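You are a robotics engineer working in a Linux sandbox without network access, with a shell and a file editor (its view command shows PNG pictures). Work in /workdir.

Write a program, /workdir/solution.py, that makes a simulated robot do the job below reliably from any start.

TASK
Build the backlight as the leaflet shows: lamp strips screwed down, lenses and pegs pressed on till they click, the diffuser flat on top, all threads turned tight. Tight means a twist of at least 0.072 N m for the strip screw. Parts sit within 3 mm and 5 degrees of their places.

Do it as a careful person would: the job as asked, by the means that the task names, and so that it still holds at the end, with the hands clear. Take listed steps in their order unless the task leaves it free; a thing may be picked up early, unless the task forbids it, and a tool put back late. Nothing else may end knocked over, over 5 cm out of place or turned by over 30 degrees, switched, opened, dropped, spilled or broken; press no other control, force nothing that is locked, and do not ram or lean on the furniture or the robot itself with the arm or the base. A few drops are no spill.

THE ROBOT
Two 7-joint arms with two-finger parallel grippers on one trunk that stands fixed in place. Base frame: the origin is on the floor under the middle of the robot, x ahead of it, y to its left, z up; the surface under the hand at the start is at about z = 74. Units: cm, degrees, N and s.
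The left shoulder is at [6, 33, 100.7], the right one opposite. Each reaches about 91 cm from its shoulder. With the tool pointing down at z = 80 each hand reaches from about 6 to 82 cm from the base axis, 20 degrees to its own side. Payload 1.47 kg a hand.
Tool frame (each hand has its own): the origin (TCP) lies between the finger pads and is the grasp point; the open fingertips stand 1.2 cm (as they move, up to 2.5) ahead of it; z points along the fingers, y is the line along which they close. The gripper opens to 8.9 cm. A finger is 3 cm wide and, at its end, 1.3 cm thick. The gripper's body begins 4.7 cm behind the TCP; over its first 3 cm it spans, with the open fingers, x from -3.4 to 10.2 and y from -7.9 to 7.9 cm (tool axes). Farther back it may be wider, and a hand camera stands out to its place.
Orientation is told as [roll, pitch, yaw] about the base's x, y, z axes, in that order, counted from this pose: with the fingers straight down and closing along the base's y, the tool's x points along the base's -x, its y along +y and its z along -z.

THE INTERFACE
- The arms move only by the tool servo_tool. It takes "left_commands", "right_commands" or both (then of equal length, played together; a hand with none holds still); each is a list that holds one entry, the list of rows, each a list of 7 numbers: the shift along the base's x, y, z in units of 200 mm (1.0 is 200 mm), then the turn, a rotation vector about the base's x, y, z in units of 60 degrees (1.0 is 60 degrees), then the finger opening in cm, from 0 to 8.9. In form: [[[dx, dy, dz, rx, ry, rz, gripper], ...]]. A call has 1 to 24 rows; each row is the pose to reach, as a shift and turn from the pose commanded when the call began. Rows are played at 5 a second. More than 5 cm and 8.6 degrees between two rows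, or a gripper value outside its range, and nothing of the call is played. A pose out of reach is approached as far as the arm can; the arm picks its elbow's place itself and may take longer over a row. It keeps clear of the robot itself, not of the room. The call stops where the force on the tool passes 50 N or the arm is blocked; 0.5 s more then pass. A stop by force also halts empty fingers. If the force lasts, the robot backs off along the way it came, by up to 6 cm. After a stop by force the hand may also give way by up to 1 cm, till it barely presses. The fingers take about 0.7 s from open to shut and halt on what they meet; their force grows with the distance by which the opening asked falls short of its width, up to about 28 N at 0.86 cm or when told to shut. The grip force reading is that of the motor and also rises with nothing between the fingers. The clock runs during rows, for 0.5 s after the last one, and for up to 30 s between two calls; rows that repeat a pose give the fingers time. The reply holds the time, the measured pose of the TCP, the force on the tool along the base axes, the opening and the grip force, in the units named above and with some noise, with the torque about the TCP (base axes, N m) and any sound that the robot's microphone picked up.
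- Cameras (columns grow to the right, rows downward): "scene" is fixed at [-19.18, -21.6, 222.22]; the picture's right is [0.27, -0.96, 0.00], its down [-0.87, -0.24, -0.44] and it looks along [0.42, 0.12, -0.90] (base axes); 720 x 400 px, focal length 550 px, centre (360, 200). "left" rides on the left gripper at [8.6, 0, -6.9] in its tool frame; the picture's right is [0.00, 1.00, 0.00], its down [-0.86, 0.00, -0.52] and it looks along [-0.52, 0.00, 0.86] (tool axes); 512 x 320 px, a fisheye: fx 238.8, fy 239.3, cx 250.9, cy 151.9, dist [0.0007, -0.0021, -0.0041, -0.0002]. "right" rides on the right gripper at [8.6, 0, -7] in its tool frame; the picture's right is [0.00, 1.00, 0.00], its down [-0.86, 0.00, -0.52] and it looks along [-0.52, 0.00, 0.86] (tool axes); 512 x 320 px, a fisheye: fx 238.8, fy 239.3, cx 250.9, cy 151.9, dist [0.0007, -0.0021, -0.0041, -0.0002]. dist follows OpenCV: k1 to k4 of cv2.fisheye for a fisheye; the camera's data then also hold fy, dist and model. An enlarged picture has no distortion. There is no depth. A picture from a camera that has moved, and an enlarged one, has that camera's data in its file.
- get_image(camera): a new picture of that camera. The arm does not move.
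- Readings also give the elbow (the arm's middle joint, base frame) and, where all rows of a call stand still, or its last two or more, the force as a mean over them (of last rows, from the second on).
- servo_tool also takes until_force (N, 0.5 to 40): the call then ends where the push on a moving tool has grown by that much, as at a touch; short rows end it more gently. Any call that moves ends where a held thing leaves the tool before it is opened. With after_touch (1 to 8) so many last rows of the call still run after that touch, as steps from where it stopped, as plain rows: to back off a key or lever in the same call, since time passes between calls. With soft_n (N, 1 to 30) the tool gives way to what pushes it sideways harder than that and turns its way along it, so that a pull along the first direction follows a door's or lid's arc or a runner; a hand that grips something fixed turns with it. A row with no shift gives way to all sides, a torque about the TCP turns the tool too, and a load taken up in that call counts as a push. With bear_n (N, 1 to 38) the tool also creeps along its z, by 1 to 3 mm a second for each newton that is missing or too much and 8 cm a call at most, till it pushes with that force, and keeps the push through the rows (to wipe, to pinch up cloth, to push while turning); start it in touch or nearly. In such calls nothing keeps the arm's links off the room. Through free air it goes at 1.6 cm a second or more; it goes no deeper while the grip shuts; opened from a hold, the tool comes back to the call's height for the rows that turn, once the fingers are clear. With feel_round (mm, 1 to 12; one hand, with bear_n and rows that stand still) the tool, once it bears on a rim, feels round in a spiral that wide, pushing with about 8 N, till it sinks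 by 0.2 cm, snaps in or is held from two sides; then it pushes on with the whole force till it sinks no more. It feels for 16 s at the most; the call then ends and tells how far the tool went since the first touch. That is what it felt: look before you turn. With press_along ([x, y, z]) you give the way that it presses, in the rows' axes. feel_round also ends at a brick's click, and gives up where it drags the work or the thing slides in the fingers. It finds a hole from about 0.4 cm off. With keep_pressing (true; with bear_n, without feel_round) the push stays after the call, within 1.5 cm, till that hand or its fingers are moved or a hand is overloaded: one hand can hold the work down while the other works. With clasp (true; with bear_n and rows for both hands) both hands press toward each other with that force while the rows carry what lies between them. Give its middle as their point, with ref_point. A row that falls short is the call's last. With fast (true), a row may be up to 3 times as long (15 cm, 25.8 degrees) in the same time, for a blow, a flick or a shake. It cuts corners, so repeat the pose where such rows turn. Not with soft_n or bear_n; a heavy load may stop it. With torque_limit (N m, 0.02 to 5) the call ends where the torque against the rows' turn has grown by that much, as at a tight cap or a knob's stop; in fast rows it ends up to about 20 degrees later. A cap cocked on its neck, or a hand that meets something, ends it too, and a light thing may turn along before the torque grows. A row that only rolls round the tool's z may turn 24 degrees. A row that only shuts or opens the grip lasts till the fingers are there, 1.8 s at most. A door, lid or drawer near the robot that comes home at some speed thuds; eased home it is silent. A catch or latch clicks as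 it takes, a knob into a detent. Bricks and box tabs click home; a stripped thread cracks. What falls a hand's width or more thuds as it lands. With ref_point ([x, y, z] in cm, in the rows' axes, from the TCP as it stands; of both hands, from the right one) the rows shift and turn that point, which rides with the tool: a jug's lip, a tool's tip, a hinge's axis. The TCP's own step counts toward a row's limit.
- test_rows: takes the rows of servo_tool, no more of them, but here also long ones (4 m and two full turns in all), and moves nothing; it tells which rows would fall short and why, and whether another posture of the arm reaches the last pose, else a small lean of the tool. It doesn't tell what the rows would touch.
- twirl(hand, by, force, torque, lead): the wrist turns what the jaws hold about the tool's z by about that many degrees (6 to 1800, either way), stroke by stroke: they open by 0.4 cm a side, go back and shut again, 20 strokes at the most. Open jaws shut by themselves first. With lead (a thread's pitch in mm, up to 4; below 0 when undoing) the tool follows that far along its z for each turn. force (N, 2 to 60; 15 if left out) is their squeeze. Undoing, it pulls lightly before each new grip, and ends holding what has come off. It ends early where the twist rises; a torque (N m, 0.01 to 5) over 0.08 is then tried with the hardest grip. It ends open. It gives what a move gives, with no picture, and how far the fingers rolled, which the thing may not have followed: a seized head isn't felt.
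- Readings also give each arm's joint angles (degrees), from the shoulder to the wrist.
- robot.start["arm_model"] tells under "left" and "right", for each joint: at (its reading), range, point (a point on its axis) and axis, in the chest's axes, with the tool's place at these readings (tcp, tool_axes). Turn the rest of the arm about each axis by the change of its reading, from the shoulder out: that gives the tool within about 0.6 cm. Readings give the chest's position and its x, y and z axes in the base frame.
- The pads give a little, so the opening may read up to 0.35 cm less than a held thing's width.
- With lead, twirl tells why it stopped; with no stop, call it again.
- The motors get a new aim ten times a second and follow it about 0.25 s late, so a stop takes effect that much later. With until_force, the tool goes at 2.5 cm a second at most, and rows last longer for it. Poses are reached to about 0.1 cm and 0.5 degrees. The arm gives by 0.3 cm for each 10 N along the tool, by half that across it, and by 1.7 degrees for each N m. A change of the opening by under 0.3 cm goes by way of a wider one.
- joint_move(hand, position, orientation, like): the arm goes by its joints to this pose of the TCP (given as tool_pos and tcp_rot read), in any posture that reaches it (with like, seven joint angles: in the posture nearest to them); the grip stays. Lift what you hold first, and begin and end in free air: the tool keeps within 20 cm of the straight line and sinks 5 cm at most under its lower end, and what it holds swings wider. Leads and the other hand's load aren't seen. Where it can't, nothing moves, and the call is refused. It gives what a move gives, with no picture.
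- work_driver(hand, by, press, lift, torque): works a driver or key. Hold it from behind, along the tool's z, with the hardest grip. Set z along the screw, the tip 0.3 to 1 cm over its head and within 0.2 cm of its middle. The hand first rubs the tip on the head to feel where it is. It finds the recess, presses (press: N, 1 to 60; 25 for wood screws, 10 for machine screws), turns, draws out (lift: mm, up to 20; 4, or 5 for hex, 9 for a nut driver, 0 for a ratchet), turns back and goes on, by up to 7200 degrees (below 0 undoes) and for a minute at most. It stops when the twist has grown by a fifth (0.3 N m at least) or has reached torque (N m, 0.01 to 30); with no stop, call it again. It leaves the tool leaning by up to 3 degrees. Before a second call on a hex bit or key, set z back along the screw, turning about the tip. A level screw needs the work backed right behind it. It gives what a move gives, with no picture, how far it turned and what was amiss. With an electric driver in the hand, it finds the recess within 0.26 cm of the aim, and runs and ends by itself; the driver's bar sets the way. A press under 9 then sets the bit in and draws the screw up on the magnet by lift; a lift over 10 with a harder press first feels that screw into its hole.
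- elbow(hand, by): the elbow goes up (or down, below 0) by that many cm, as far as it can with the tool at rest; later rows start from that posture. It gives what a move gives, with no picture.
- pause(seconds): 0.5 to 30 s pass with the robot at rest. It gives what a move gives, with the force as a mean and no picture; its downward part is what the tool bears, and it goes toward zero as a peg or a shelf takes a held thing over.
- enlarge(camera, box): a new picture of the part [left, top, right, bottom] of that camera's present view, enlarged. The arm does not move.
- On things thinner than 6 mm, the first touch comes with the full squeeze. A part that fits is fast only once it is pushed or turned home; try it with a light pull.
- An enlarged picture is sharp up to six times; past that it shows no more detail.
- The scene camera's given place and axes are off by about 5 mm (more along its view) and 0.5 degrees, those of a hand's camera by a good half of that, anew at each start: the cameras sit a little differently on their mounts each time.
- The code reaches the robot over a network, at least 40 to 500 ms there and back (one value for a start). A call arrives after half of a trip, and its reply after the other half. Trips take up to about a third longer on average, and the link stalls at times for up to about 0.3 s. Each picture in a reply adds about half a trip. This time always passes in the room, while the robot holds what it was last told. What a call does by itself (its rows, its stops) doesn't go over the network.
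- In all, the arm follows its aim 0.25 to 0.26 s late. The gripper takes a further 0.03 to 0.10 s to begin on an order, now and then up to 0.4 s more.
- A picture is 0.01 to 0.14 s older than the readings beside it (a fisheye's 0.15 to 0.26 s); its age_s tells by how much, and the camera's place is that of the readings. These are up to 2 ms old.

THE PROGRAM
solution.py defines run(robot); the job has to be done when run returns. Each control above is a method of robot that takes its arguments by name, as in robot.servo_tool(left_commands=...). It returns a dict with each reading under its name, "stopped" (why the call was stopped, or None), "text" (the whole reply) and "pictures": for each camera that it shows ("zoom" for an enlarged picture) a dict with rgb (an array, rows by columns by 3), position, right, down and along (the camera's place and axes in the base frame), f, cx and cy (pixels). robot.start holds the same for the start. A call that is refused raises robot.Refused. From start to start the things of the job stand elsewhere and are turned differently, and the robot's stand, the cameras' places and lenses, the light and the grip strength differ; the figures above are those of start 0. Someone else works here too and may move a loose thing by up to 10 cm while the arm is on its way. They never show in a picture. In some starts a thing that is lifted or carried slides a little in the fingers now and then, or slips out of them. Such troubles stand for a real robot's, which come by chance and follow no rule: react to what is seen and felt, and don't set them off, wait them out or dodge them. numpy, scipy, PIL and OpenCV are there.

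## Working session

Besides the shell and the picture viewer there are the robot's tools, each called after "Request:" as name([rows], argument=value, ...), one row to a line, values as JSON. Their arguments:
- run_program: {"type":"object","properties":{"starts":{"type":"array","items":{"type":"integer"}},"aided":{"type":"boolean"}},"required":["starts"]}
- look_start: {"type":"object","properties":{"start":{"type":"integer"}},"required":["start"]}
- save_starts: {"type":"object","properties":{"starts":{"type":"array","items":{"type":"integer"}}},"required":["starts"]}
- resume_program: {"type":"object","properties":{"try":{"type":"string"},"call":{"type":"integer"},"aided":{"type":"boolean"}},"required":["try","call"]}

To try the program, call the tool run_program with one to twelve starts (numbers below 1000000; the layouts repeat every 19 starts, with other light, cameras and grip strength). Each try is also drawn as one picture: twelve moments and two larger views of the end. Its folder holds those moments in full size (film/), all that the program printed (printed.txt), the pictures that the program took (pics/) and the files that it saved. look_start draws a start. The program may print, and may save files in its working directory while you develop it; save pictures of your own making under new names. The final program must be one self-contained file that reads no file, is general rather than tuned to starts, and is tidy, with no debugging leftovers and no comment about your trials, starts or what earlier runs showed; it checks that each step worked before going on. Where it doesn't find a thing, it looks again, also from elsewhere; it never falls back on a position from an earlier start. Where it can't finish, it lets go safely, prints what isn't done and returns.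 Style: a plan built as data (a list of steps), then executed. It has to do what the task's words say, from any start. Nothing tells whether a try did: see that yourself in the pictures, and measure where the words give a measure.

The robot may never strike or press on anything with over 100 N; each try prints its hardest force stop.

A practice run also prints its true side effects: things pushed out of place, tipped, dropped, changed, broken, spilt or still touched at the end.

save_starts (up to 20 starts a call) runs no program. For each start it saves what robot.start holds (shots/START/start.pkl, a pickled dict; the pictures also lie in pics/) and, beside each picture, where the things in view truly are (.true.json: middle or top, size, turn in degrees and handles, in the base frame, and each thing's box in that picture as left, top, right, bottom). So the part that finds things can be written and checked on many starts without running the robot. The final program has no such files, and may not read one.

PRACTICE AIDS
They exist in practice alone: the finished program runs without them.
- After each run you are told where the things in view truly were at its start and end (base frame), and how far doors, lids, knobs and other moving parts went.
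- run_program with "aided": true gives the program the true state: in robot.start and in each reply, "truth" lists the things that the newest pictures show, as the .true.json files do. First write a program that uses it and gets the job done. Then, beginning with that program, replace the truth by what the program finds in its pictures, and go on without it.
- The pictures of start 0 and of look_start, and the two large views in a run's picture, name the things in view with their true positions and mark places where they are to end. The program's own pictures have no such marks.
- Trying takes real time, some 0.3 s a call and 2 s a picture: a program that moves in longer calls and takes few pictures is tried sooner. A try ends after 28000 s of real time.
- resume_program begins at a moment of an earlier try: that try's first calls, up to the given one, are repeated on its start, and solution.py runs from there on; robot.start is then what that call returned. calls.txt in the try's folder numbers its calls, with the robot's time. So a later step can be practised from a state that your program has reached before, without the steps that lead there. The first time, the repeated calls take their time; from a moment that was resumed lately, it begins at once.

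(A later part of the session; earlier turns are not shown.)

View /workdir/tmp/m0.png

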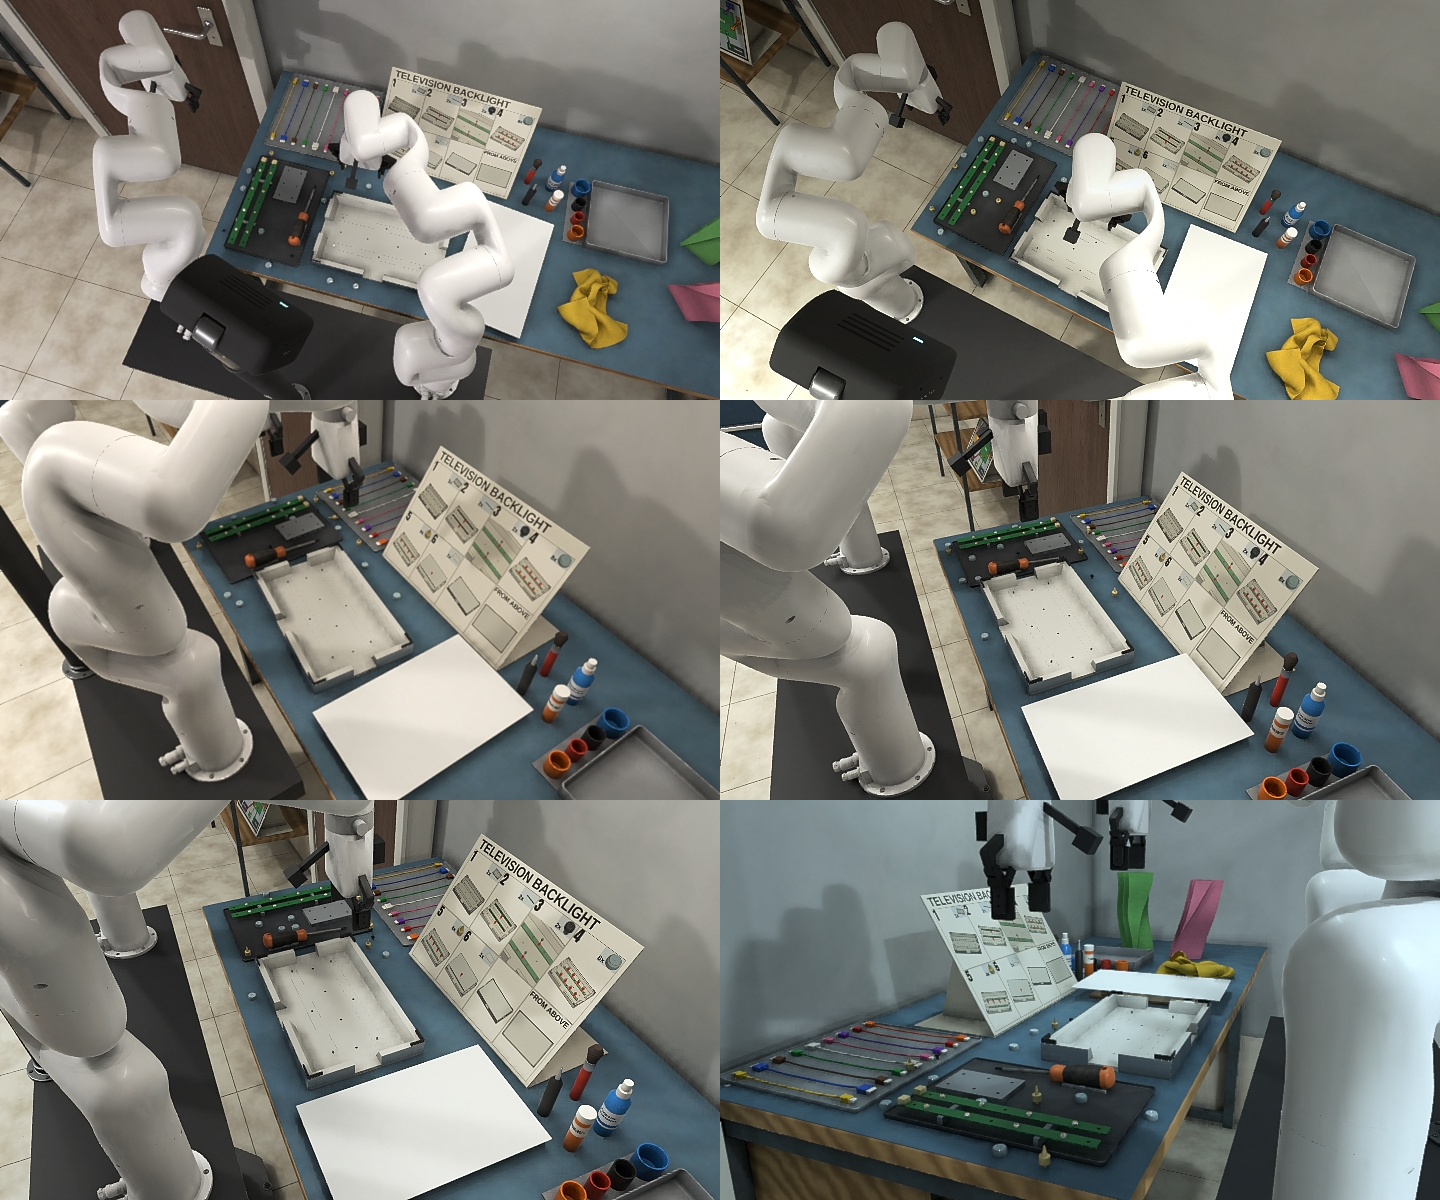

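View /workdir/tmp/m1.png

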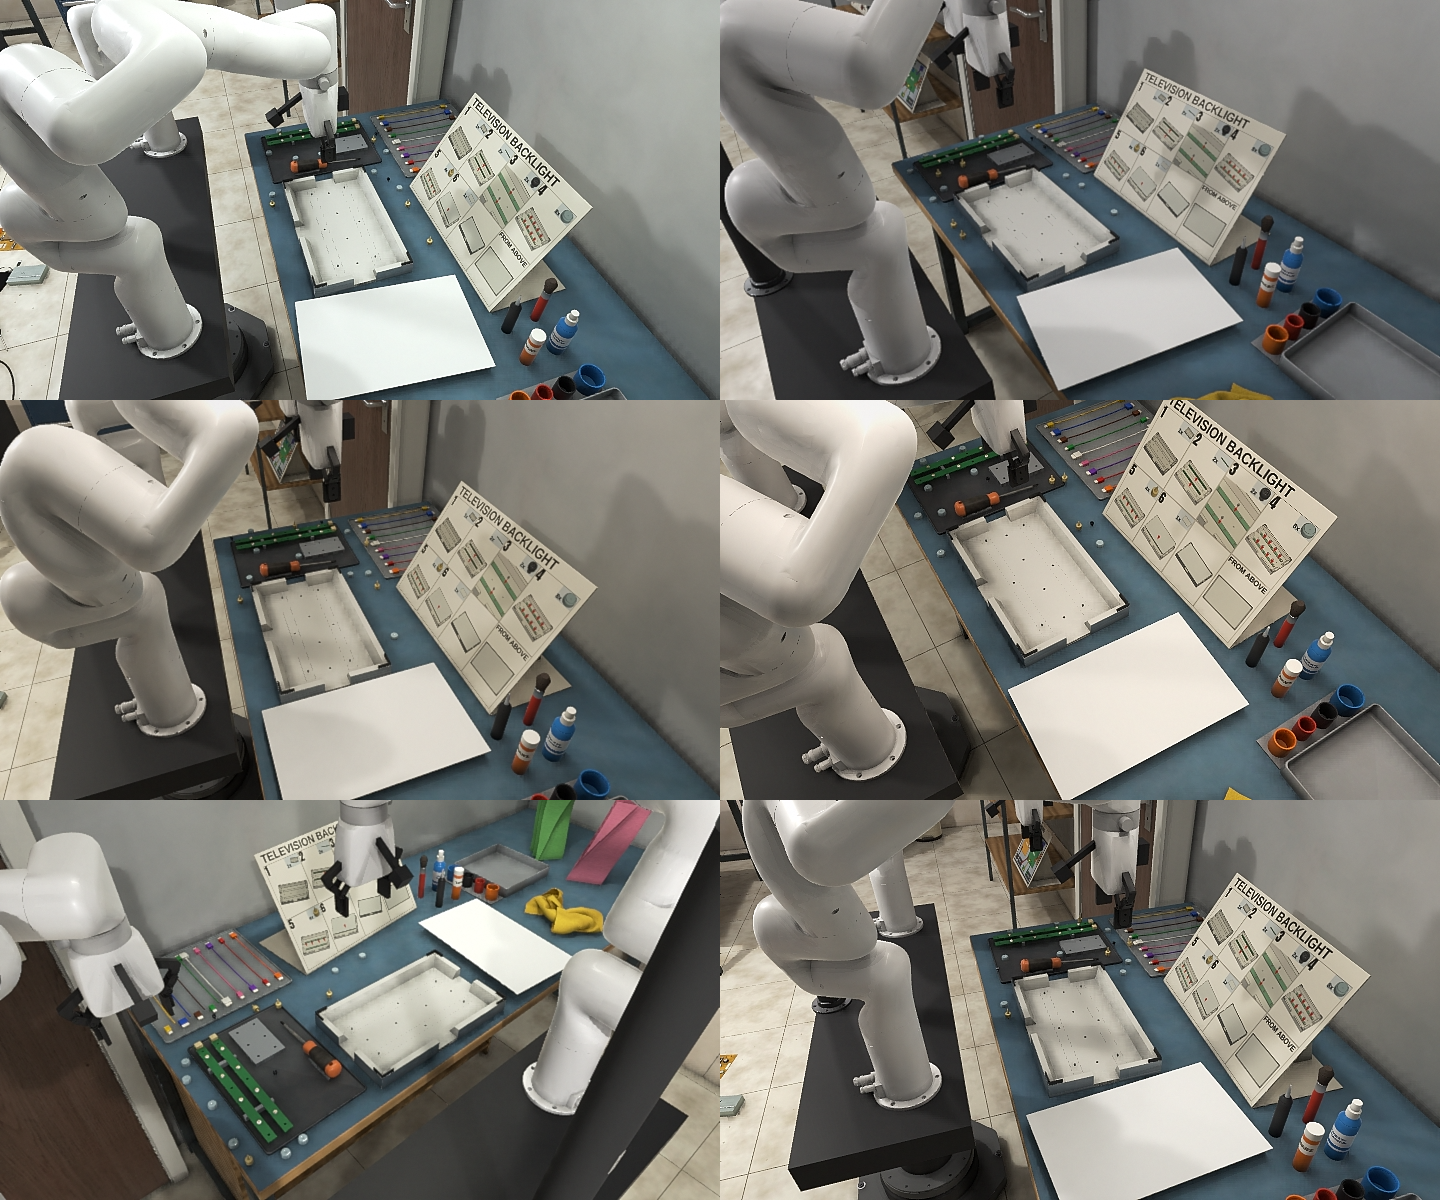

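View /workdir/tmp/m2.png

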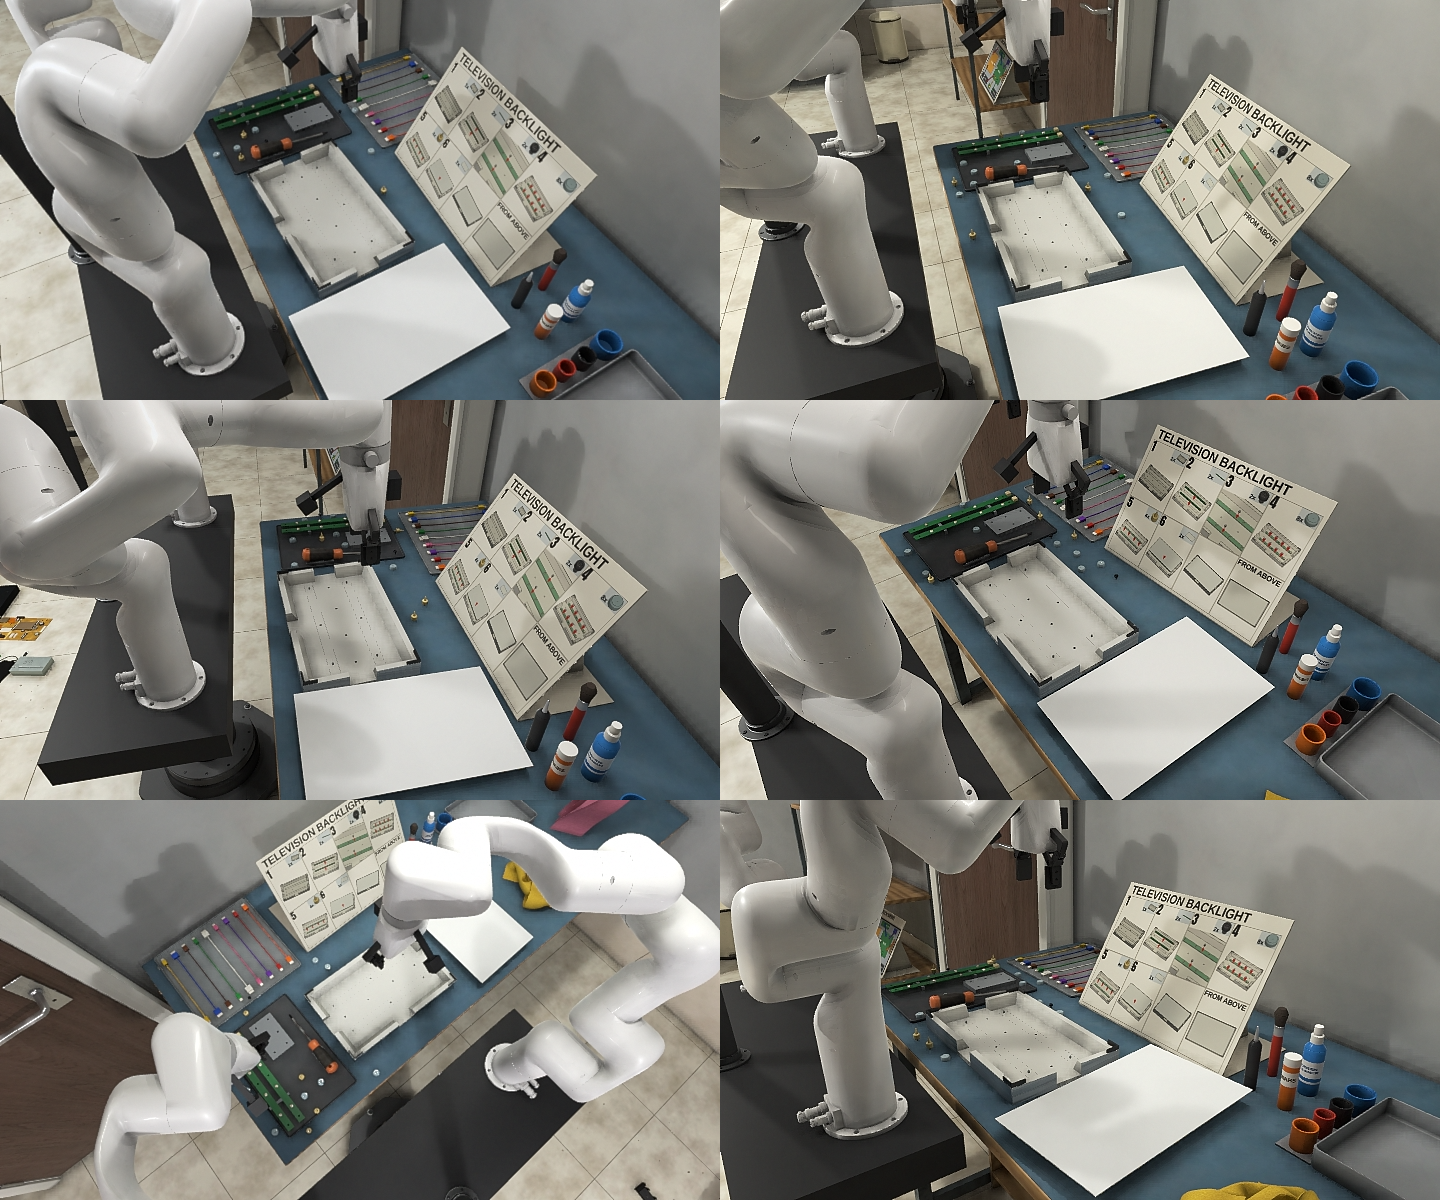

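```bash
cd /workdir; python3 -c "
import json,pickle,numpy as np
import matplotlib
" ; python3 -c "
import json,pickle,numpy as np
for s in range(19):
    d=pickle.load(open(f'shots/{s}/start.pkl','rb'))
    seen={}
    for c in ['scene','right','left']:
        for t in json.load(open(f'shots/{s}/pics/000_{c}.true.json'))['things']:
            seen[(t['name'],tuple(t['centre']))]=t
    st=min([t['centre'] for t in seen.values() if t['name']=='lamp strip'],key=lambda c:c[1])
    o=np.array([st[0]-39.8,st[1]-27.3,0])
    print(s,'off',o.round(1)[:2],'L',d['left_tool_pos'],d['left_tcp_rot'],'R',d['right_tool_pos'],d['right_tcp_rot'],d['chest position'])
    for n in ['lamp lens','support peg','strip screw']:
        print('    ',n,' '.join('(%.1f,%.1f,%.1f%s)'%(*(np.array(t['centre'])-o),'' if t['tilt']==0 else ' T%d'%t['tilt']) for t in seen.values() if t['name']==n))
"; pip list 2>/dev/null
```

```text
0 off [0. 0.] L [47.43, 46.19, 108.36] [0.0, 0.0, 0.0] R [46.22, -2.52, 99.69] [0.0, 0.0, 0.0] [-0.01, 0.0, 100.72]
     lamp lens (49.5,34.4,74.4) (23.0,-7.0,74.4) (43.4,34.0,74.4) (45.9,9.3,74.4) (31.5,23.8,74.8) (22.7,0.4,74.4) (22.4,18.4,74.4) (54.0,-2.3,74.4)
     support peg (58.5,6.6,75.4) (56.8,29.6,75.4)
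     strip screw (28.8,34.3,74.5) (26.6,12.7,74.9)
1 off [5. 5.] L [47.23, 43.34, 100.68] [0.0, 0.0, 0.0] R [38.67, -6.29, 106.03] [0.0, 0.0, 0.0] [-0.0, -0.01, 100.69]
     lamp lens (37.9,23.9,74.8) (52.9,1.5,74.4) (45.9,36.0,74.4) (51.9,6.2,74.4) (56.8,25.5,74.4) (22.5,29.0,74.4) (57.8,21.0,74.4) (52.8,34.6,74.4)
     support peg (41.3,36.0,75.4) (27.0,34.7,75.4) (37.4,19.2,75.8)
     strip screw (51.2,-4.7,74.5)
2 off [ 0. -5.] L [43.0, 17.11, 100.76] [0.0, 0.0, 0.0] R [44.73, -11.87, 103.74] [0.0, 0.0, 0.0] [0.01, 0.01, 100.69]
     lamp lens (34.6,34.5,74.4) (21.9,7.2,74.4) (56.7,15.0,74.4) (54.8,-1.3,74.4) (23.2,3.1,74.4) (47.5,36.0,74.4) (48.0,24.9,74.8) (55.4,-14.2,74.4)
     support peg (57.5,28.9,75.4) (22.2,26.9,75.4) (57.8,6.2,75.4)
     strip screw (37.6,17.1,74.9)
3 off [5. 0.] L [48.23, 20.4, 99.15] [0.0, 0.0, 0.0] R [36.23, -14.86, 108.32] [0.0, 0.0, 0.0] [-0.01, 0.01, 100.7]
     lamp lens (42.8,33.9,74.4) (22.8,31.7,74.4) (22.7,13.8,74.4) (27.3,22.3,74.8) (22.6,-8.5,74.4) (35.7,24.8,74.8) (57.1,18.6,74.4) (26.4,12.3,74.8)
     support peg (60.9,22.1,75.0 T90) (54.7,13.0,75.8) (55.0,-6.7,75.4)
     strip screw (39.0,19.2,74.9)
4 off [5. 5.] L [46.36, 33.07, 105.83] [0.0, 0.0, 0.0] R [45.64, -7.73, 98.52] [0.0, 0.0, 0.0] [0.01, -0.01, 100.67]
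     lamp lens (52.6,25.3,74.8) (22.9,-1.6,74.4) (38.6,18.0,74.8) (30.8,22.7,74.8) (54.5,0.4,74.4) (38.8,22.1,74.8) (35.3,18.5,74.8) (36.2,35.8,74.4)
     support peg (55.0,10.4,76.2) (57.8,24.3,75.4) (25.4,11.8,75.8) (51.9,4.4,75.4)
     strip screw 
5 off [  5. -10.] L [45.07, 10.56, 101.68] [0.0, 0.0, 0.0] R [41.09, -21.32, 106.64] [0.0, 0.0, 0.0] [-0.01, 0.01, 100.71]
     lamp lens (57.4,30.0,74.4) (44.9,25.2,74.8) (22.3,18.8,74.4) (36.5,34.3,74.4) (52.5,2.7,74.4) (56.8,20.2,74.4) (53.1,-6.3,74.4) (32.8,18.2,74.8)
     support peg (62.1,19.1,75.8) (30.2,35.0,75.4) (38.0,21.7,75.8) (50.3,-10.0,75.4)
     strip screw 
6 off [10. -5.] L [46.37, 22.94, 99.85] [0.0, 0.0, 0.1] R [44.06, -14.19, 99.44] [0.0, 0.0, 0.0] [0.01, -0.01, 100.7]
     lamp lens (58.5,14.5,74.4) (39.5,18.6,74.8) (51.9,6.7,74.4) (56.2,-1.9,74.4) (32.0,18.9,74.8) (30.0,34.6,74.4) (22.9,6.0,74.4) (25.1,23.9,74.8)
     support peg (22.2,1.5,75.4) (55.6,-9.1,75.4) (56.5,20.2,75.4) (55.7,-22.7,75.4)
     strip screw 
7 off [ 5. -5.] L [43.8, 14.94, 105.35] [0.0, 0.0, 0.0] R [37.12, -12.44, 107.34] [0.0, 0.0, 0.0] [0.01, -0.01, 100.71]
     lamp lens (22.1,29.0,74.4) (55.1,3.3,74.4) (22.3,13.0,74.4) (46.2,35.7,74.4) (26.1,15.4,74.8) (28.5,34.5,74.4) (55.6,-16.7,74.4) (55.9,-2.8,74.4)
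     support peg (27.3,21.6,75.8) (22.2,-5.1,75.4) (34.6,22.8,75.8) (22.1,-0.4,75.4)
     strip screw 
8 off [  0. -10.] L [45.71, 20.99, 104.65] [0.0, 0.0, 0.0] R [41.97, -19.54, 108.77] [0.0, 0.0, 0.0] [0.02, 0.02, 100.7]
     lamp lens (26.5,13.2,74.8) (30.4,25.3,74.8) (40.9,18.8,74.8) (56.4,5.4,74.4) (30.6,37.3,74.4) (57.7,27.2,74.4) (53.6,-18.8,74.4) (51.7,6.6,74.4)
     support peg (23.0,4.5,75.4) (56.2,-1.4,75.4) (43.4,34.5,75.4)
     strip screw (24.6,34.4,74.5)
9 off [10. -5.] L [38.6, 25.53, 109.07] [0.0, 0.0, 0.0] R [43.84, -14.8, 104.71] [0.0, 0.0, 0.0] [-0.01, -0.01, 100.7]
     lamp lens (27.1,16.0,74.8) (52.7,-9.7,74.4) (38.9,24.9,74.8) (29.9,35.1,74.4) (22.4,5.0,74.4) (22.2,18.0,74.4) (27.4,25.1,74.8) (40.1,34.6,74.4)
     support peg (53.0,11.9,75.8) (48.4,34.5,75.4) (55.7,10.7,76.2) (51.1,-3.6,75.4)
     strip screw 
10 off [  5. -15.] L [46.56, 26.21, 99.36] [0.0, -0.1, 0.1] R [43.53, -15.78, 105.31] [0.0, -0.1, 0.0] [0.0, -0.0, 100.7]
     lamp lens (22.4,30.1,74.4) (52.6,34.4,74.4) (29.9,36.1,74.4) (56.6,-6.8,74.4) (22.8,26.2,74.4) (48.4,36.2,74.4) (39.7,35.1,74.4) (56.9,-15.8,74.4)
     support peg (49.8,-0.1,75.4) (57.3,15.3,74.6 T90) (24.9,35.8,75.4)
     strip screw (38.2,22.1,74.9)
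11 off [  5. -15.] L [43.16, 16.72, 101.27] [0.0, 0.0, 0.0] R [47.41, -31.02, 104.09] [0.0, 0.0, 0.0] [0.01, 0.01, 100.7]
     lamp lens (53.9,5.7,74.4) (30.6,35.1,74.4) (57.5,27.3,74.4) (44.6,35.4,74.4) (57.0,10.0,74.4) (23.1,1.7,74.4) (26.8,21.1,74.8) (41.0,18.5,74.8)
     support peg (23.1,-3.4,75.4) (52.8,14.0,75.8) (60.0,16.8,75.7 T18)
     strip screw (24.0,15.2,75.3)
12 off [ 0. -5.] L [40.53, 22.35, 106.21] [0.0, -0.1, 0.0] R [45.26, -9.7, 104.0] [0.0, 0.0, 0.0] [-0.0, -0.01, 100.7]
     lamp lens (33.7,22.8,74.8) (33.7,35.0,74.4) (28.6,34.5,74.4) (60.2,17.2,75.2 T24) (27.3,18.5,74.8) (46.9,35.7,74.4) (56.6,2.0,74.4) (22.1,19.1,74.4)
     support peg (30.3,21.5,75.8) (52.6,-11.4,75.4) (60.4,25.1,75.8)
     strip screw (34.6,17.1,74.9)
13 off [  5. -10.] L [36.3, 14.69, 109.09] [0.0, 0.0, 0.1] R [40.19, -22.92, 107.97] [0.0, 0.0, 0.0] [0.01, 0.01, 100.69]
     lamp lens (27.5,17.8,74.8) (26.3,12.3,74.8) (44.7,35.7,74.4) (38.8,18.4,74.8) (22.4,9.4,74.4) (25.7,23.1,74.8) (58.6,5.2,74.4) (54.8,-11.4,74.4)
     support peg (22.0,13.9,75.4) (38.3,34.6,75.4) (22.3,-7.9,75.4)
     strip screw (33.0,36.3,74.5)
14 off [  5. -10.] L [51.6, 9.14, 101.59] [0.0, 0.0, 0.1] R [43.17, -31.41, 100.11] [0.0, 0.0, 0.0] [0.0, 0.0, 100.69]
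     lamp lens (40.6,35.3,74.4) (32.3,34.6,74.4) (39.9,24.3,74.8) (51.5,6.5,74.4) (27.9,23.7,74.8) (53.8,33.7,74.4) (41.3,18.4,74.8) (27.3,11.4,74.8)
     support peg (57.4,23.2,74.6 T90) (50.9,-13.9,75.4) (54.8,-9.3,75.4)
     strip screw (36.9,36.3,74.5)
15 off [5. 5.] L [58.31, 32.33, 101.22] [0.0, -0.1, 0.0] R [45.43, -8.78, 101.5] [0.0, 0.0, 0.0] [0.01, 0.0, 100.68]
     lamp lens (39.5,22.7,74.8) (54.0,0.1,74.4) (56.3,-6.4,74.4) (22.3,24.9,74.4) (52.5,6.1,74.4) (22.4,14.7,74.4) (42.2,35.8,74.4) (51.6,-5.1,74.4)
     support peg (57.1,5.3,75.4) (54.9,17.1,75.8) (22.3,11.3,75.4)
     strip screw (56.1,-12.2,74.5)
16 off [  5. -10.] L [42.48, 18.36, 104.37] [0.0, 0.0, 0.0] R [41.59, -20.34, 107.66] [0.0, 0.0, 0.0] [0.0, -0.01, 100.69]
     lamp lens (29.9,17.8,74.8) (40.5,34.0,74.4) (48.3,33.9,74.4) (29.8,23.3,74.8) (22.4,5.1,74.4) (58.2,-2.3,74.4) (54.3,-3.8,74.4) (27.5,34.5,74.4)
     support peg (24.7,23.1,75.8) (34.0,20.9,75.8) (57.7,22.1,75.4) (22.2,27.6,75.4)
     strip screw 
17 off [  0. -15.] L [38.28, 8.23, 107.99] [0.0, 0.0, 0.0] R [43.08, -26.62, 106.37] [0.0, 0.0, 0.0] [0.01, -0.01, 100.72]
     lamp lens (54.3,15.2,74.8) (35.4,18.8,74.8) (23.5,-8.4,74.4) (51.6,3.6,74.4) (26.5,12.0,74.8) (58.7,14.1,74.4) (52.2,-4.3,74.4) (57.1,22.3,74.4)
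     support peg (22.0,2.2,75.4) (22.6,-2.9,75.4) (39.8,36.5,75.4) (56.4,34.6,75.4)
     strip screw 
18 off [5. 5.] L [40.28, 22.79, 104.77] [0.0, 0.0, 0.0] R [41.96, -19.52, 108.1] [0.0, 0.0, 0.0] [0.0, -0.0, 100.7]
     lamp lens (54.0,3.9,74.4) (22.7,15.7,74.4) (51.9,-1.5,74.4) (26.1,17.4,74.8) (23.2,3.1,74.4) (28.7,34.5,74.4) (55.2,8.1,74.4) (23.4,-3.2,74.4)
     support peg (57.0,17.8,75.4) (53.3,-9.3,75.4) (58.2,11.4,75.4) (57.3,29.6,75.4)
     strip screw Traceback (most recent call last):
  File "<string>", line 3, in <module>
    import matplotlib
ModuleNotFoundError: No module named 'matplotlib'
```

```bash
cd /workdir; cat > lib0.py <<'EOF'
import numpy as np, cv2, pickle
from scipy.spatial.transform import Rotation as Rot
R0=np.diag([-1.,1.,-1.])
def rpy(r,p,y): return Rot.from_euler('xyz',[r,p,y],degrees=True).as_matrix()@R0
class Bot:
    def __init__(s,robot):
        s.r=robot; s.last=robot.start
        s.p={h:np.array(robot.start[h+'_tool_pos'],float) for h in('left','right')}
        s.R={h:rpy(*robot.start[h+'_tcp_rot']) for h in('left','right')}
        s.g={h:8.9 for h in('left','right')}
    def move(s,h,p=None,R=None,g=None,step=4.5,**kw):
        p=s.p[h] if p is None else np.array(p,float); R=s.R[h] if R is None else R
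        g=s.g[h] if g is None else g
        d=p-s.p[h]; rv=Rot.from_matrix(R@s.R[h].T).as_rotvec(degrees=True)
        n=int(max(1,np.ceil(np.linalg.norm(d)/step),np.ceil(np.linalg.norm(rv)/8.3)))
        k=0
        while k<n:
            m=min(24,n-k)
            rows=[[*(d*(i+1)/n/20),*(rv*(i+1)/n/60),g] for i in range(m)]
            s.last=s.r.servo_tool(**{h+'_commands':[[[float(v) for v in r] for r in rows]]},**kw)
            k+=m
        s.p[h]=p; s.R[h]=R; s.g[h]=g
        return s.last
EOF
cat lib0.py > solution.py; cat >> solution.py <<'EOF'
def run(robot):
    b=Bot(robot)
    z=robot.enlarge(camera='scene',box=[400,30,650,200]); print(z['text']); print({k:v for k,v in z['pictures']['zoom'].items() if k!='rgb'}, z['pictures']['zoom']['rgb'].shape)
    z=robot.enlarge(camera='scene',box=[400,130,650,300])
    r=b.move('right',[45,-20,105],rpy(0,-60,0)); print(r['text']); print(r.keys(), r['pictures'].keys())
    z=robot.get_image(camera='right'); print(z['text'])
    z=robot.enlarge(camera='right',box=[100,50,400,230]); print(z['text']); print({k:v for k,v in z['pictures']['zoom'].items() if k!='rgb'}, z['pictures']['zoom']['rgb'].shape)
    r=b.move('right',[42,-6,100],rpy(0,31,0)); print(r['text'])
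    z=robot.get_image(camera='right')
    r=b.move('left',[45,27,100],rpy(0,31,0)); print(r['text'])
    z=robot.get_image(camera='left')
EOF
```

```text
(no output)
```

Request:
run_program(starts=[4], aided=true)

```text
start 4: the program ran to its end; ended at 12 s after 9 calls; force stops 0; side effects: none; picture: runs/002_start4/film.png
truly, at the start (base frame, cm): backlight pan middle [42.3, -6.0, 76.0], turned -90.0 degrees; diffuser plate middle [45.0, -39.0, 77.1], turned -180.0 degrees; lamp strip middle [44.8, 35.7, 76.1], turned 0.0 degrees; lamp strip middle [44.8, 32.3, 76.1], turned 0.0 degrees; lamp lens middle [57.6, 30.3, 74.8], turned 156.0 degrees; lamp lens middle [27.9, 3.4, 74.4], turned 29.0 degrees; lamp lens middle [43.6, 23.0, 74.8], turned 2.0 degrees; lamp lens middle [35.8, 27.7, 74.8], turned 19.0 degrees; lamp lens middle [59.5, 5.4, 74.4], turned -29.0 degrees; lamp lens middle [43.8, 27.1, 74.8], turned 162.0 degrees; lamp lens middle [40.3, 23.5, 74.8], turned 90.0 degrees; lamp lens middle [41.2, 40.8, 74.4], turned -108.0 degrees; support peg middle [60.0, 15.4, 76.2], turned -9.0 degrees; support peg middle [62.8, 29.3, 75.4], turned 51.0 degrees; support peg middle [30.4, 16.8, 75.8], turned 127.0 degrees; support peg middle [56.9, 9.4, 75.4], turned 91.0 degrees
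truly, at the end (base frame, cm): backlight pan middle [42.3, -6.0, 76.0], turned -90.0 degrees; diffuser plate middle [45.0, -39.0, 77.1], turned -180.0 degrees; lamp strip middle [44.8, 35.7, 76.1], turned 0.0 degrees; lamp strip middle [44.8, 32.3, 76.1], turned 0.0 degrees; lamp lens middle [57.6, 30.3, 74.8], turned 156.0 degrees; lamp lens middle [27.9, 3.4, 74.4], turned 29.0 degrees; lamp lens middle [43.6, 23.0, 74.8], turned 2.0 degrees; lamp lens middle [35.8, 27.7, 74.8], turned 19.0 degrees; lamp lens middle [59.5, 5.4, 74.4], turned -29.0 degrees; lamp lens middle [43.8, 27.1, 74.8], turned 162.0 degrees; lamp lens middle [40.3, 23.5, 74.8], turned 90.0 degrees; lamp lens middle [41.2, 40.8, 74.4], turned -108.0 degrees; support peg middle [60.0, 15.4, 76.2], turned -9.0 degrees; support peg middle [62.8, 29.3, 75.4], turned 51.0 degrees; support peg middle [30.4, 16.8, 75.8], turned 127.0 degrees; support peg middle [56.9, 9.4, 75.4], turned 91.0 degrees
64.8, -45.2, 2.0, -117.8]
right_elbow: [-11.51, -30.18, 124.48]
right joints allow a turn about the tool's z of: [260.0, -80.0]
chest position: [0.01, -0.01, 100.67]
chest axes: [[1.0, -0.0001, 0.0], [0.0001, 1.0, 0.0], [0.0, 0.0, 1.0]]
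dict_keys(['stopped', 'text', 'time', 'left_tool_pos', 'left_tcp_rot', 'left_contact_force', 'left_moment', 'left_opening', 'left_grip_force', 'left_joint angles', 'left_elbow', 'right_tool_pos', 'right_tcp_rot', 'right_contact_force', 'right_moment', 'right_opening', 'right_grip_force', 'right_joint angles', 'right_elbow', "right joints allow a turn about the tool's z of", 'chest position', 'chest axes', 'truth', 'pictures']) dict_keys([])
taken
1.36 times; it has an f, cx and cy of its own
{'position': array([ 34.63, -20.15, 101.03]), 'right': array([ 0.    ,  1.    , -0.0014]), 'down': array([-0.0155,  0.0014,  0.9999]), 'along': array([ 0.9999, -0.    ,  0.0155]), 'f': 325.6, 'cx': 257.9, 'cy': 278.4, 'age_s': 0.192} (512, 512, 3)
time: 8.1
left_tool_pos: [46.38, 33.07, 105.82]
left_tcp_rot: [0.0, 0.0, 0.1]
left_contact_force: [0.4, -0.2, 0.4]
left_moment: [-0.01, 0.0, 0.0]
left_opening: 8.9
left_grip_force: 0.0
left_joint angles: [-57.1, -23.4, 47.1, 116.6, 17.1, 80.3, 164.6]
left_elbow: [4.64, 24.05, 128.97]
right_tool_pos: [41.89, -6.14, 99.95]
right_tcp_rot: [0.1, 31.2, 0.3]
right_contact_force: [0.4, -0.4, -0.1]
right_moment: [-0.01, 0.01, -0.02]
right_opening: 8.88
right_grip_force: 0.0
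right_joint angles: [31.5, 17.5, -3.5, 89.3, 15.3, 101.0, -153.2]
right_elbow: [18.04, -25.89, 127.09]
right joints allow a turn about the tool's z of: [340.0, -20.0]
chest position: [0.02, 0.0, 100.67]
chest axes: [[1.0, 0.0001, 0.0], [-0.0001, 1.0, -0.0001], [0.0, 0.0001, 1.0]]
time: 10.6
left_tool_pos: [44.95, 26.94, 100.09]
left_tcp_rot: [-0.1, 31.1, -0.3]
left_contact_force: [-0.3, -0.3, 0.7]
left_moment: [-0.02, -0.03, -0.02]
left_opening: 8.9
left_grip_force: 0.1
left_joint angles: [-115.0, -24.9, 109.2, 96.7, 18.7, 106.6, 169.4]
left_elbow: [16.42, 22.54, 126.21]
right_tool_pos: [41.89, -6.15, 99.96]
right_tcp_rot: [0.1, 31.1, 0.1]
right_contact_force: [-0.2, -0.3, -0.2]
right_moment: [0.01, -0.05, -0.05]
right_opening: 8.88
right_grip_force: 0.0
right_joint angles: [31.5, 17.5, -3.5, 89.4, 15.3, 100.9, -153.1]
right_elbow: [17.64, -26.23, 127.41]
left joints allow a turn about the tool's z of: [360.0, -50.0]
chest position: [0.01, -0.01, 100.67]
chest axes: [[1.0, -0.0001, 0.0001], [0.0001, 1.0, 0.0], [-0.0001, 0.0, 1.0]]
```

```bash
cd /workdir; ls runs/*/ runs/*/pics; cat runs/002_start4/calls.txt; head -40 runs/002_start4/printed.txt
```

```text
runs/002_start4/:
calls.txt
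film
film.png
pics
printed.txt
solution.py

runs/002_start4/pics:
000_left.json
000_left.png
000_right.json
000_right.png
000_scene.json
000_scene.png
001_zoom.json
001_zoom.png
002_zoom.json
002_zoom.png
004_right.json
004_right.png
005_zoom.json
005_zoom.png
008_right.json
008_right.png
010_left.json
010_left.png
1 0.3 s enlarge
2 0.8 s enlarge
3 3.7 s servo_tool
4 4.0 s get_image
5 4.7 s enlarge
6 8.1 s servo_tool
7 8.6 s get_image
8 10.6 s servo_tool
9 11.1 s get_image
2.35 times; it has an f, cx and cy of its own
{'position': array([ 17.19, -79.99, 148.78]), 'right': array([ 0.9191, -0.3941,  0.    ]), 'down': array([-0.2709, -0.6318, -0.7263]), 'along': array([ 0.2862,  0.6675, -0.6874]), 'f': 1230.6, 'cx': -28.2, 'cy': 400.0, 'age_s': 0.083} (400, 720, 3)
time: 3.7
left_tool_pos: [46.37, 33.05, 105.83]
left_tcp_rot: [0.0, 0.0, 0.0]
left_contact_force: [0.0, 0.0, 0.5]
left_moment: [0.03, -0.02, 0.01]
left_opening: 8.9
left_grip_force: 0.2
left_joint angles: [-57.1, -23.3, 47.1, 116.5, 17.1, 80.3, 164.6]
left_elbow: [4.64, 24.05, 128.97]
right_tool_pos: [44.92, -20.06, 104.89]
right_tcp_rot: [-0.1, -59.8, 0.1]
right_contact_force: [-0.8, 0.4, 0.9]
right_moment: [-0.02, 0.0, -0.03]
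right_opening: 8.88
right_grip_force: 0.0
right_joint angles: [-3.7, -46.3, 19.5, 164.8, -45.2, 2.0, -117.8]
right_elbow: [-11.51, -30.18, 124.48]
right joints allow a turn about the tool's z of: [260.0, -80.0]
chest position: [0.01, -0.01, 100.67]
chest axes: [[1.0, -0.0001, 0.0], [0.0001, 1.0, 0.0], [0.0, 0.0, 1.0]]
dict_keys(['stopped', 'text', 'time', 'left_tool_pos', 'left_tcp_rot', 'left_contact_force', 'left_moment', 'left_opening', 'left_grip_force', 'left_joint angles', 'left_elbow', 'right_tool_pos', 'right_tcp_rot', 'right_contact_force', 'right_moment', 'right_opening', 'right_grip_force', 'right_joint angles', 'right_elbow', "right joints allow a turn about the tool's z of", 'chest position', 'chest axes', 'truth', 'pictures']) dict_keys([])
taken
1.36 times; it has an f, cx and cy of its own
{'position': array([ 34.63, -20.15, 101.03]), 'right': array([ 0.    ,  1.    , -0.0014]), 'down': array([-0.0155,  0.0014,  0.9999]), 'along': array([ 0.9999, -0.    ,  0.0155]), 'f': 325.6, 'cx': 257.9, 'cy': 278.4, 'age_s': 0.192} (512, 512, 3)
time: 8.1
left_tool_pos: [46.38, 33.07, 105.82]
left_tcp_rot: [0.0, 0.0, 0.1]
left_contact_force: [0.4, -0.2, 0.4]
left_moment: [-0.01, 0.0, 0.0]
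left_opening: 8.9
left_grip_force: 0.0
left_joint angles: [-57.1, -23.4, 47.1, 116.6, 17.1, 80.3, 164.6]
left_elbow: [4.64, 24.05, 128.97]
right_tool_pos: [41.89, -6.14, 99.95]
right_tcp_rot: [0.1, 31.2, 0.3]
right_contact_force: [0.4, -0.4, -0.1]
right_moment: [-0.01, 0.01, -0.02]
right_opening: 8.88
```

View /workdir/runs/002_start4/pics/005_zoom.png

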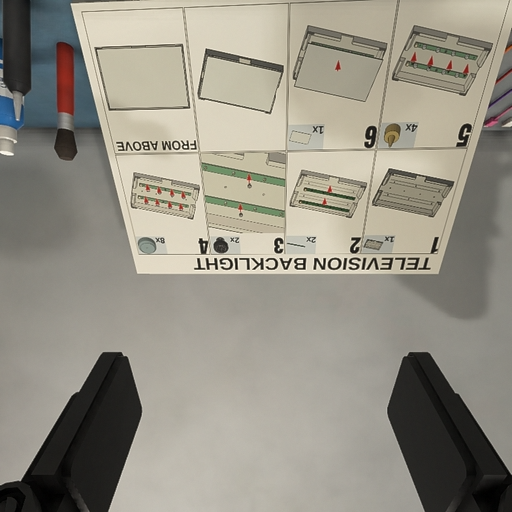

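View /workdir/runs/002_start4/pics/001_zoom.png

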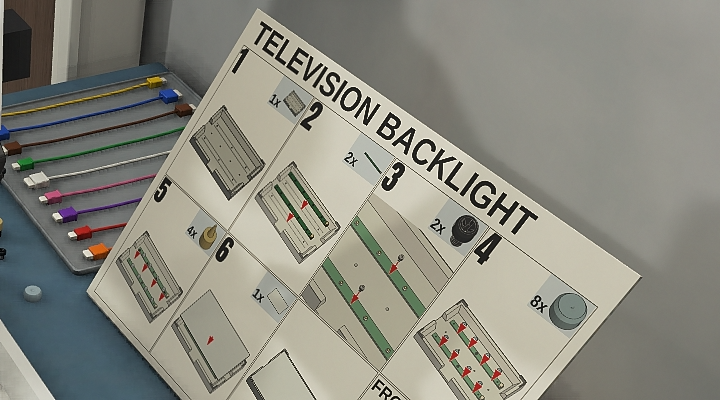

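View /workdir/runs/002_start4/pics/008_right.png

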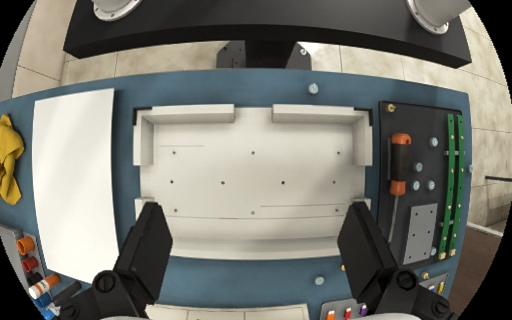

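View /workdir/runs/002_start4/pics/010_left.png

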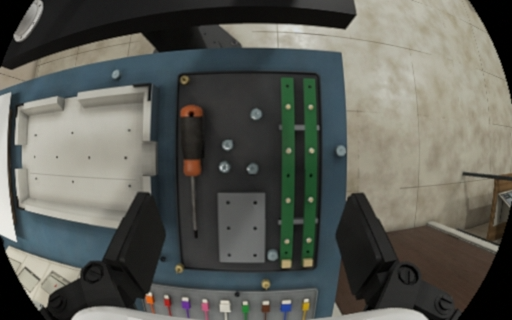

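View /workdir/runs/002_start4/film.png

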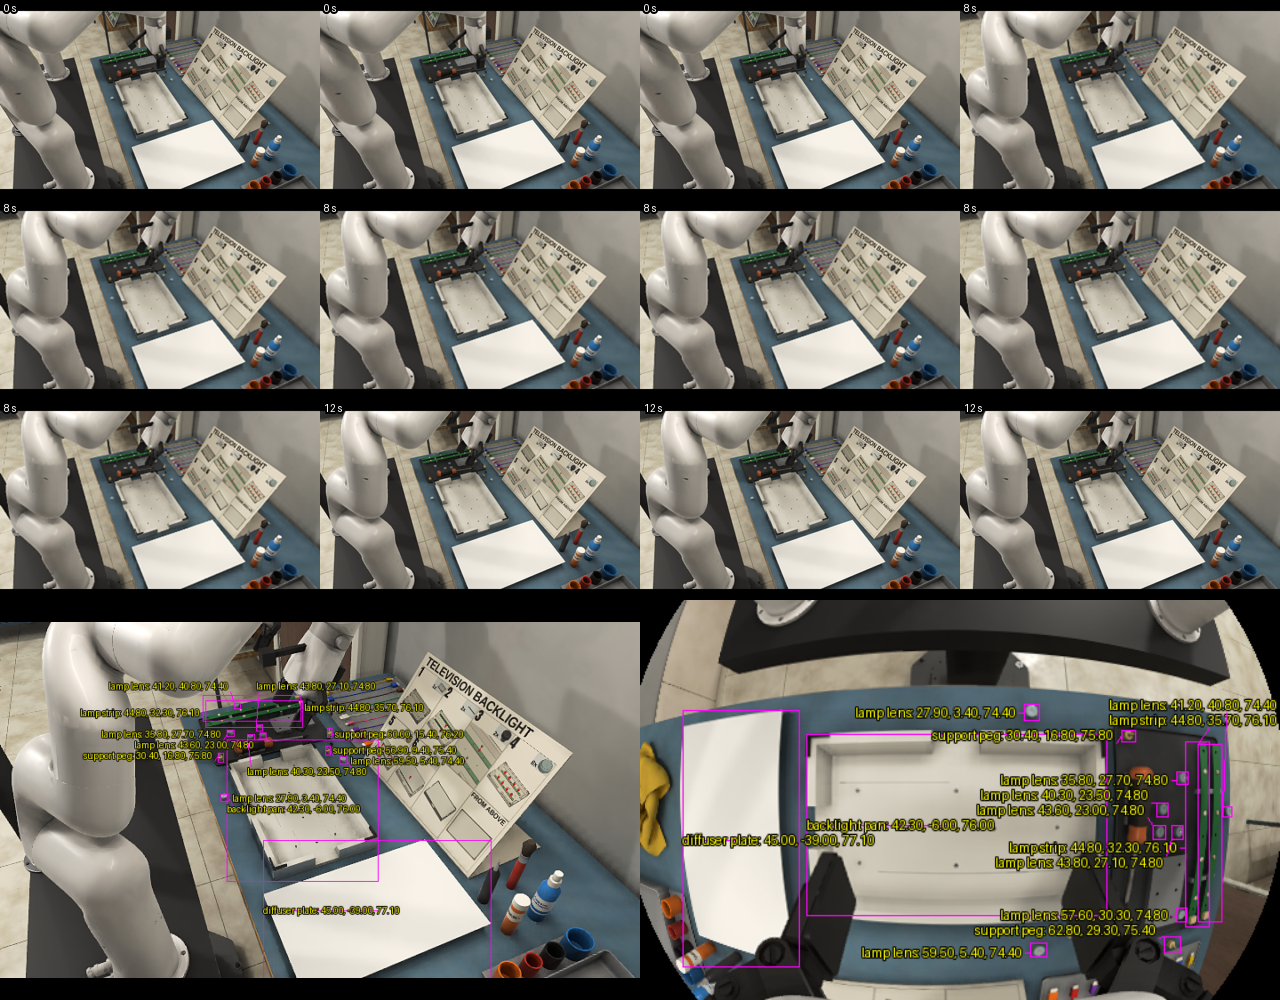

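```bash
cd /workdir; cat >> lib0.py <<'EOF'
def proj(pic,P):
    P=np.atleast_2d(P)-pic['position']
    x,y,z=P@pic['right'],P@pic['down'],P@pic['along']
    if pic.get('model')=='fisheye':
        r=np.hypot(x,y)+1e-9; t=np.arctan2(r,z); k=pic['dist']
        td=t*(1+k[0]*t**2+k[1]*t**4+k[2]*t**6+k[3]*t**8)
        return np.c_[pic['cx']+pic['f']*td*x/r,pic['cy']+pic['fy']*td*y/r]
    return np.c_[pic['cx']+pic['f']*x/z,pic['cy']+pic['f']*y/z]
def zoom_at(robot,cam,pic,P,half):
    u,v=proj(pic,P)[0]
    z=robot.enlarge(camera=cam,box=[int(u-half),int(v-half),int(u+half),int(v+half)])
    print('zoom',P,u,v,z['text'],{k:v for k,v in z['pictures']['zoom'].items() if k!='rgb'})
    return z['pictures']['zoom']
EOF
cat lib0.py > solution.py; cat >> solution.py <<'EOF'
def run(robot):
    b=Bot(robot)
    r=b.move('right',[52,-17,100],rpy(0,-35,0))
    pic=robot.get_image(camera='right')['pictures']['right']
    for u in (140,215,290,365):
        for v in (70,160):
            z=robot.enlarge(camera='right',box=[u-48,v-48,u+48,v+48]); print(z['text'])
    r=b.move('right',[45,-6,92],rpy(0,15,0))
    pic=robot.get_image(camera='right')['pictures']['right']
    for P in ([38.3,6,74.3],[38.3,-6,74.3],[42.3,-2,74.3],[32,11,77],[32,-23,77],[32,-6,77],[42,-23,77]):
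        zoom_at(robot,'right',pic,P,35)
    r=b.move('right',[40,-25,100],rpy(0,0,0))
    r=b.move('left',[52,27,88],rpy(0,10,0))
    pic=robot.get_image(camera='left')['pictures']['left']
    for P in ([57,34,76],[45,34,76],[35,34,76],[43.6,25,75],[54,25,75],[54,18,75],[40,18,76],[60,15.4,76],[62.8,29.3,75]):
        zoom_at(robot,'left',pic,P,40)
EOF
```

```text
(no output)
```

Request:
run_program(starts=[4], aided=true)

```text
start 4: the program crashed; ended at 14 s after 18 calls; force stops 0; side effects: none; picture: runs/003_start4/film.png
truly, at the start (base frame, cm): backlight pan middle [42.3, -6.0, 76.0], turned -90.0 degrees; diffuser plate middle [45.0, -39.0, 77.1], turned -180.0 degrees; lamp strip middle [44.8, 35.7, 76.1], turned 0.0 degrees; lamp strip middle [44.8, 32.3, 76.1], turned 0.0 degrees; lamp lens middle [57.6, 30.3, 74.8], turned 156.0 degrees; lamp lens middle [27.9, 3.4, 74.4], turned 29.0 degrees; lamp lens middle [43.6, 23.0, 74.8], turned 2.0 degrees; lamp lens middle [35.8, 27.7, 74.8], turned 19.0 degrees; lamp lens middle [59.5, 5.4, 74.4], turned -29.0 degrees; lamp lens middle [43.8, 27.1, 74.8], turned 162.0 degrees; lamp lens middle [40.3, 23.5, 74.8], turned 90.0 degrees; lamp lens middle [41.2, 40.8, 74.4], turned -108.0 degrees; support peg middle [60.0, 15.4, 76.2], turned -9.0 degrees; support peg middle [62.8, 29.3, 75.4], turned 51.0 degrees; support peg middle [30.4, 16.8, 75.8], turned 127.0 degrees; support peg middle [56.9, 9.4, 75.4], turned 91.0 degrees
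truly, at the end (base frame, cm): backlight pan middle [42.3, -6.0, 76.0], turned -90.0 degrees; diffuser plate middle [45.0, -39.0, 77.1], turned -180.0 degrees; lamp strip middle [44.8, 35.7, 76.1], turned 0.0 degrees; lamp strip middle [44.8, 32.3, 76.1], turned 0.0 degrees; strip screw middle [64.7, 24.6, 75.3], turned -156.0 degrees; lamp lens middle [57.6, 30.3, 74.8], turned 156.0 degrees; lamp lens middle [27.9, 3.4, 74.4], turned 29.0 degrees; lamp lens middle [43.6, 23.0, 74.8], turned 2.0 degrees; lamp lens middle [35.8, 27.7, 74.8], turned 19.0 degrees; lamp lens middle [59.5, 5.4, 74.4], turned -29.0 degrees; lamp lens middle [43.8, 27.1, 74.8], turned 162.0 degrees; lamp lens middle [40.3, 23.5, 74.8], turned 90.0 degrees; lamp lens middle [41.2, 40.8, 74.4], turned -108.0 degrees; support peg middle [60.0, 15.4, 76.2], turned -9.0 degrees; support peg middle [62.8, 29.3, 75.4], turned 51.0 degrees; support peg middle [30.4, 16.8, 75.8], turned 127.0 degrees
f its own
3.34 times; it has an f, cx and cy of its own
3.95 times; it has an f, cx and cy of its own
zoom [38.3, 6, 74.3] 354.49124092508544 87.5687718504379 5.26 times; it has an f, cx and cy of its own {'position': array([ 38.47,  -6.07, 100.94]), 'right': array([-0.0011,  1.    , -0.0032]), 'down': array([0.9607, 0.0019, 0.2775]), 'along': array([ 0.2775, -0.0027, -0.9607]), 'f': 1256.2, 'cx': -370.6, 'cy': 655.4, 'age_s': 0.17}
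zoom [38.3, -6, 74.3] 252.19760476710735 83.15629785278482 6.60 times; it has an f, cx and cy of its own {'position': array([ 38.47,  -6.07, 100.94]), 'right': array([-0.001 ,  1.    , -0.0032]), 'down': array([0.9607, 0.0018, 0.2776]), 'along': array([ 0.2776, -0.0027, -0.9607]), 'f': 1575.6, 'cx': 247.7, 'cy': 736.8, 'age_s': 0.174}
zoom [42.3, -2, 74.3] 287.4650267788711 119.16609447463904 6.89 times; it has an f, cx and cy of its own {'position': array([ 38.47,  -6.07, 100.94]), 'right': array([-0.001 ,  1.    , -0.0032]), 'down': array([0.9607, 0.0018, 0.2775]), 'along': array([ 0.2775, -0.0027, -0.9607]), 'f': 1644.8, 'cx': -7.4, 'cy': 495.6, 'age_s': 0.16}
zoom [32, 11, 77] 401.9630535402713 38.68224913369265 3.21 times; it has an f, cx and cy of its own {'position': array([ 38.47,  -6.07, 100.94]), 'right': array([-0.001 ,  1.    , -0.0032]), 'down': array([0.9607, 0.0018, 0.2775]), 'along': array([ 0.2776, -0.0027, -0.9607]), 'f': 766.5, 'cx': -418.3, 'cy': 772.2, 'age_s': 0.16}
zoom [32, -23, 77] 102.23556301629938 38.040963328876444 3.24 times; it has an f, cx and cy of its own {'position': array([ 38.47,  -6.07, 100.94]), 'right': array([-0.0011,  1.    , -0.0032]), 'down': array([0.9607, 0.0019, 0.2776]), 'along': array([ 0.2776, -0.0027, -0.9607]), 'f': 774.7, 'cx': 929.3, 'cy': 775.7, 'age_s': 0.163}
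Traceback (most recent call last):
  File "solution.py", line 47, in run
    zoom_at(robot,'right',pic,P,35)
    ~~~~~~~^^^^^^^^^^^^^^^^^^^^^^^^
  File "solution.py", line 34, in zoom_at
    z=robot.enlarge(camera=cam,box=[int(u-half),int(v-half),int(u+half),int(v+half)])
Refused: -13 is not a number from 0 to 320
```

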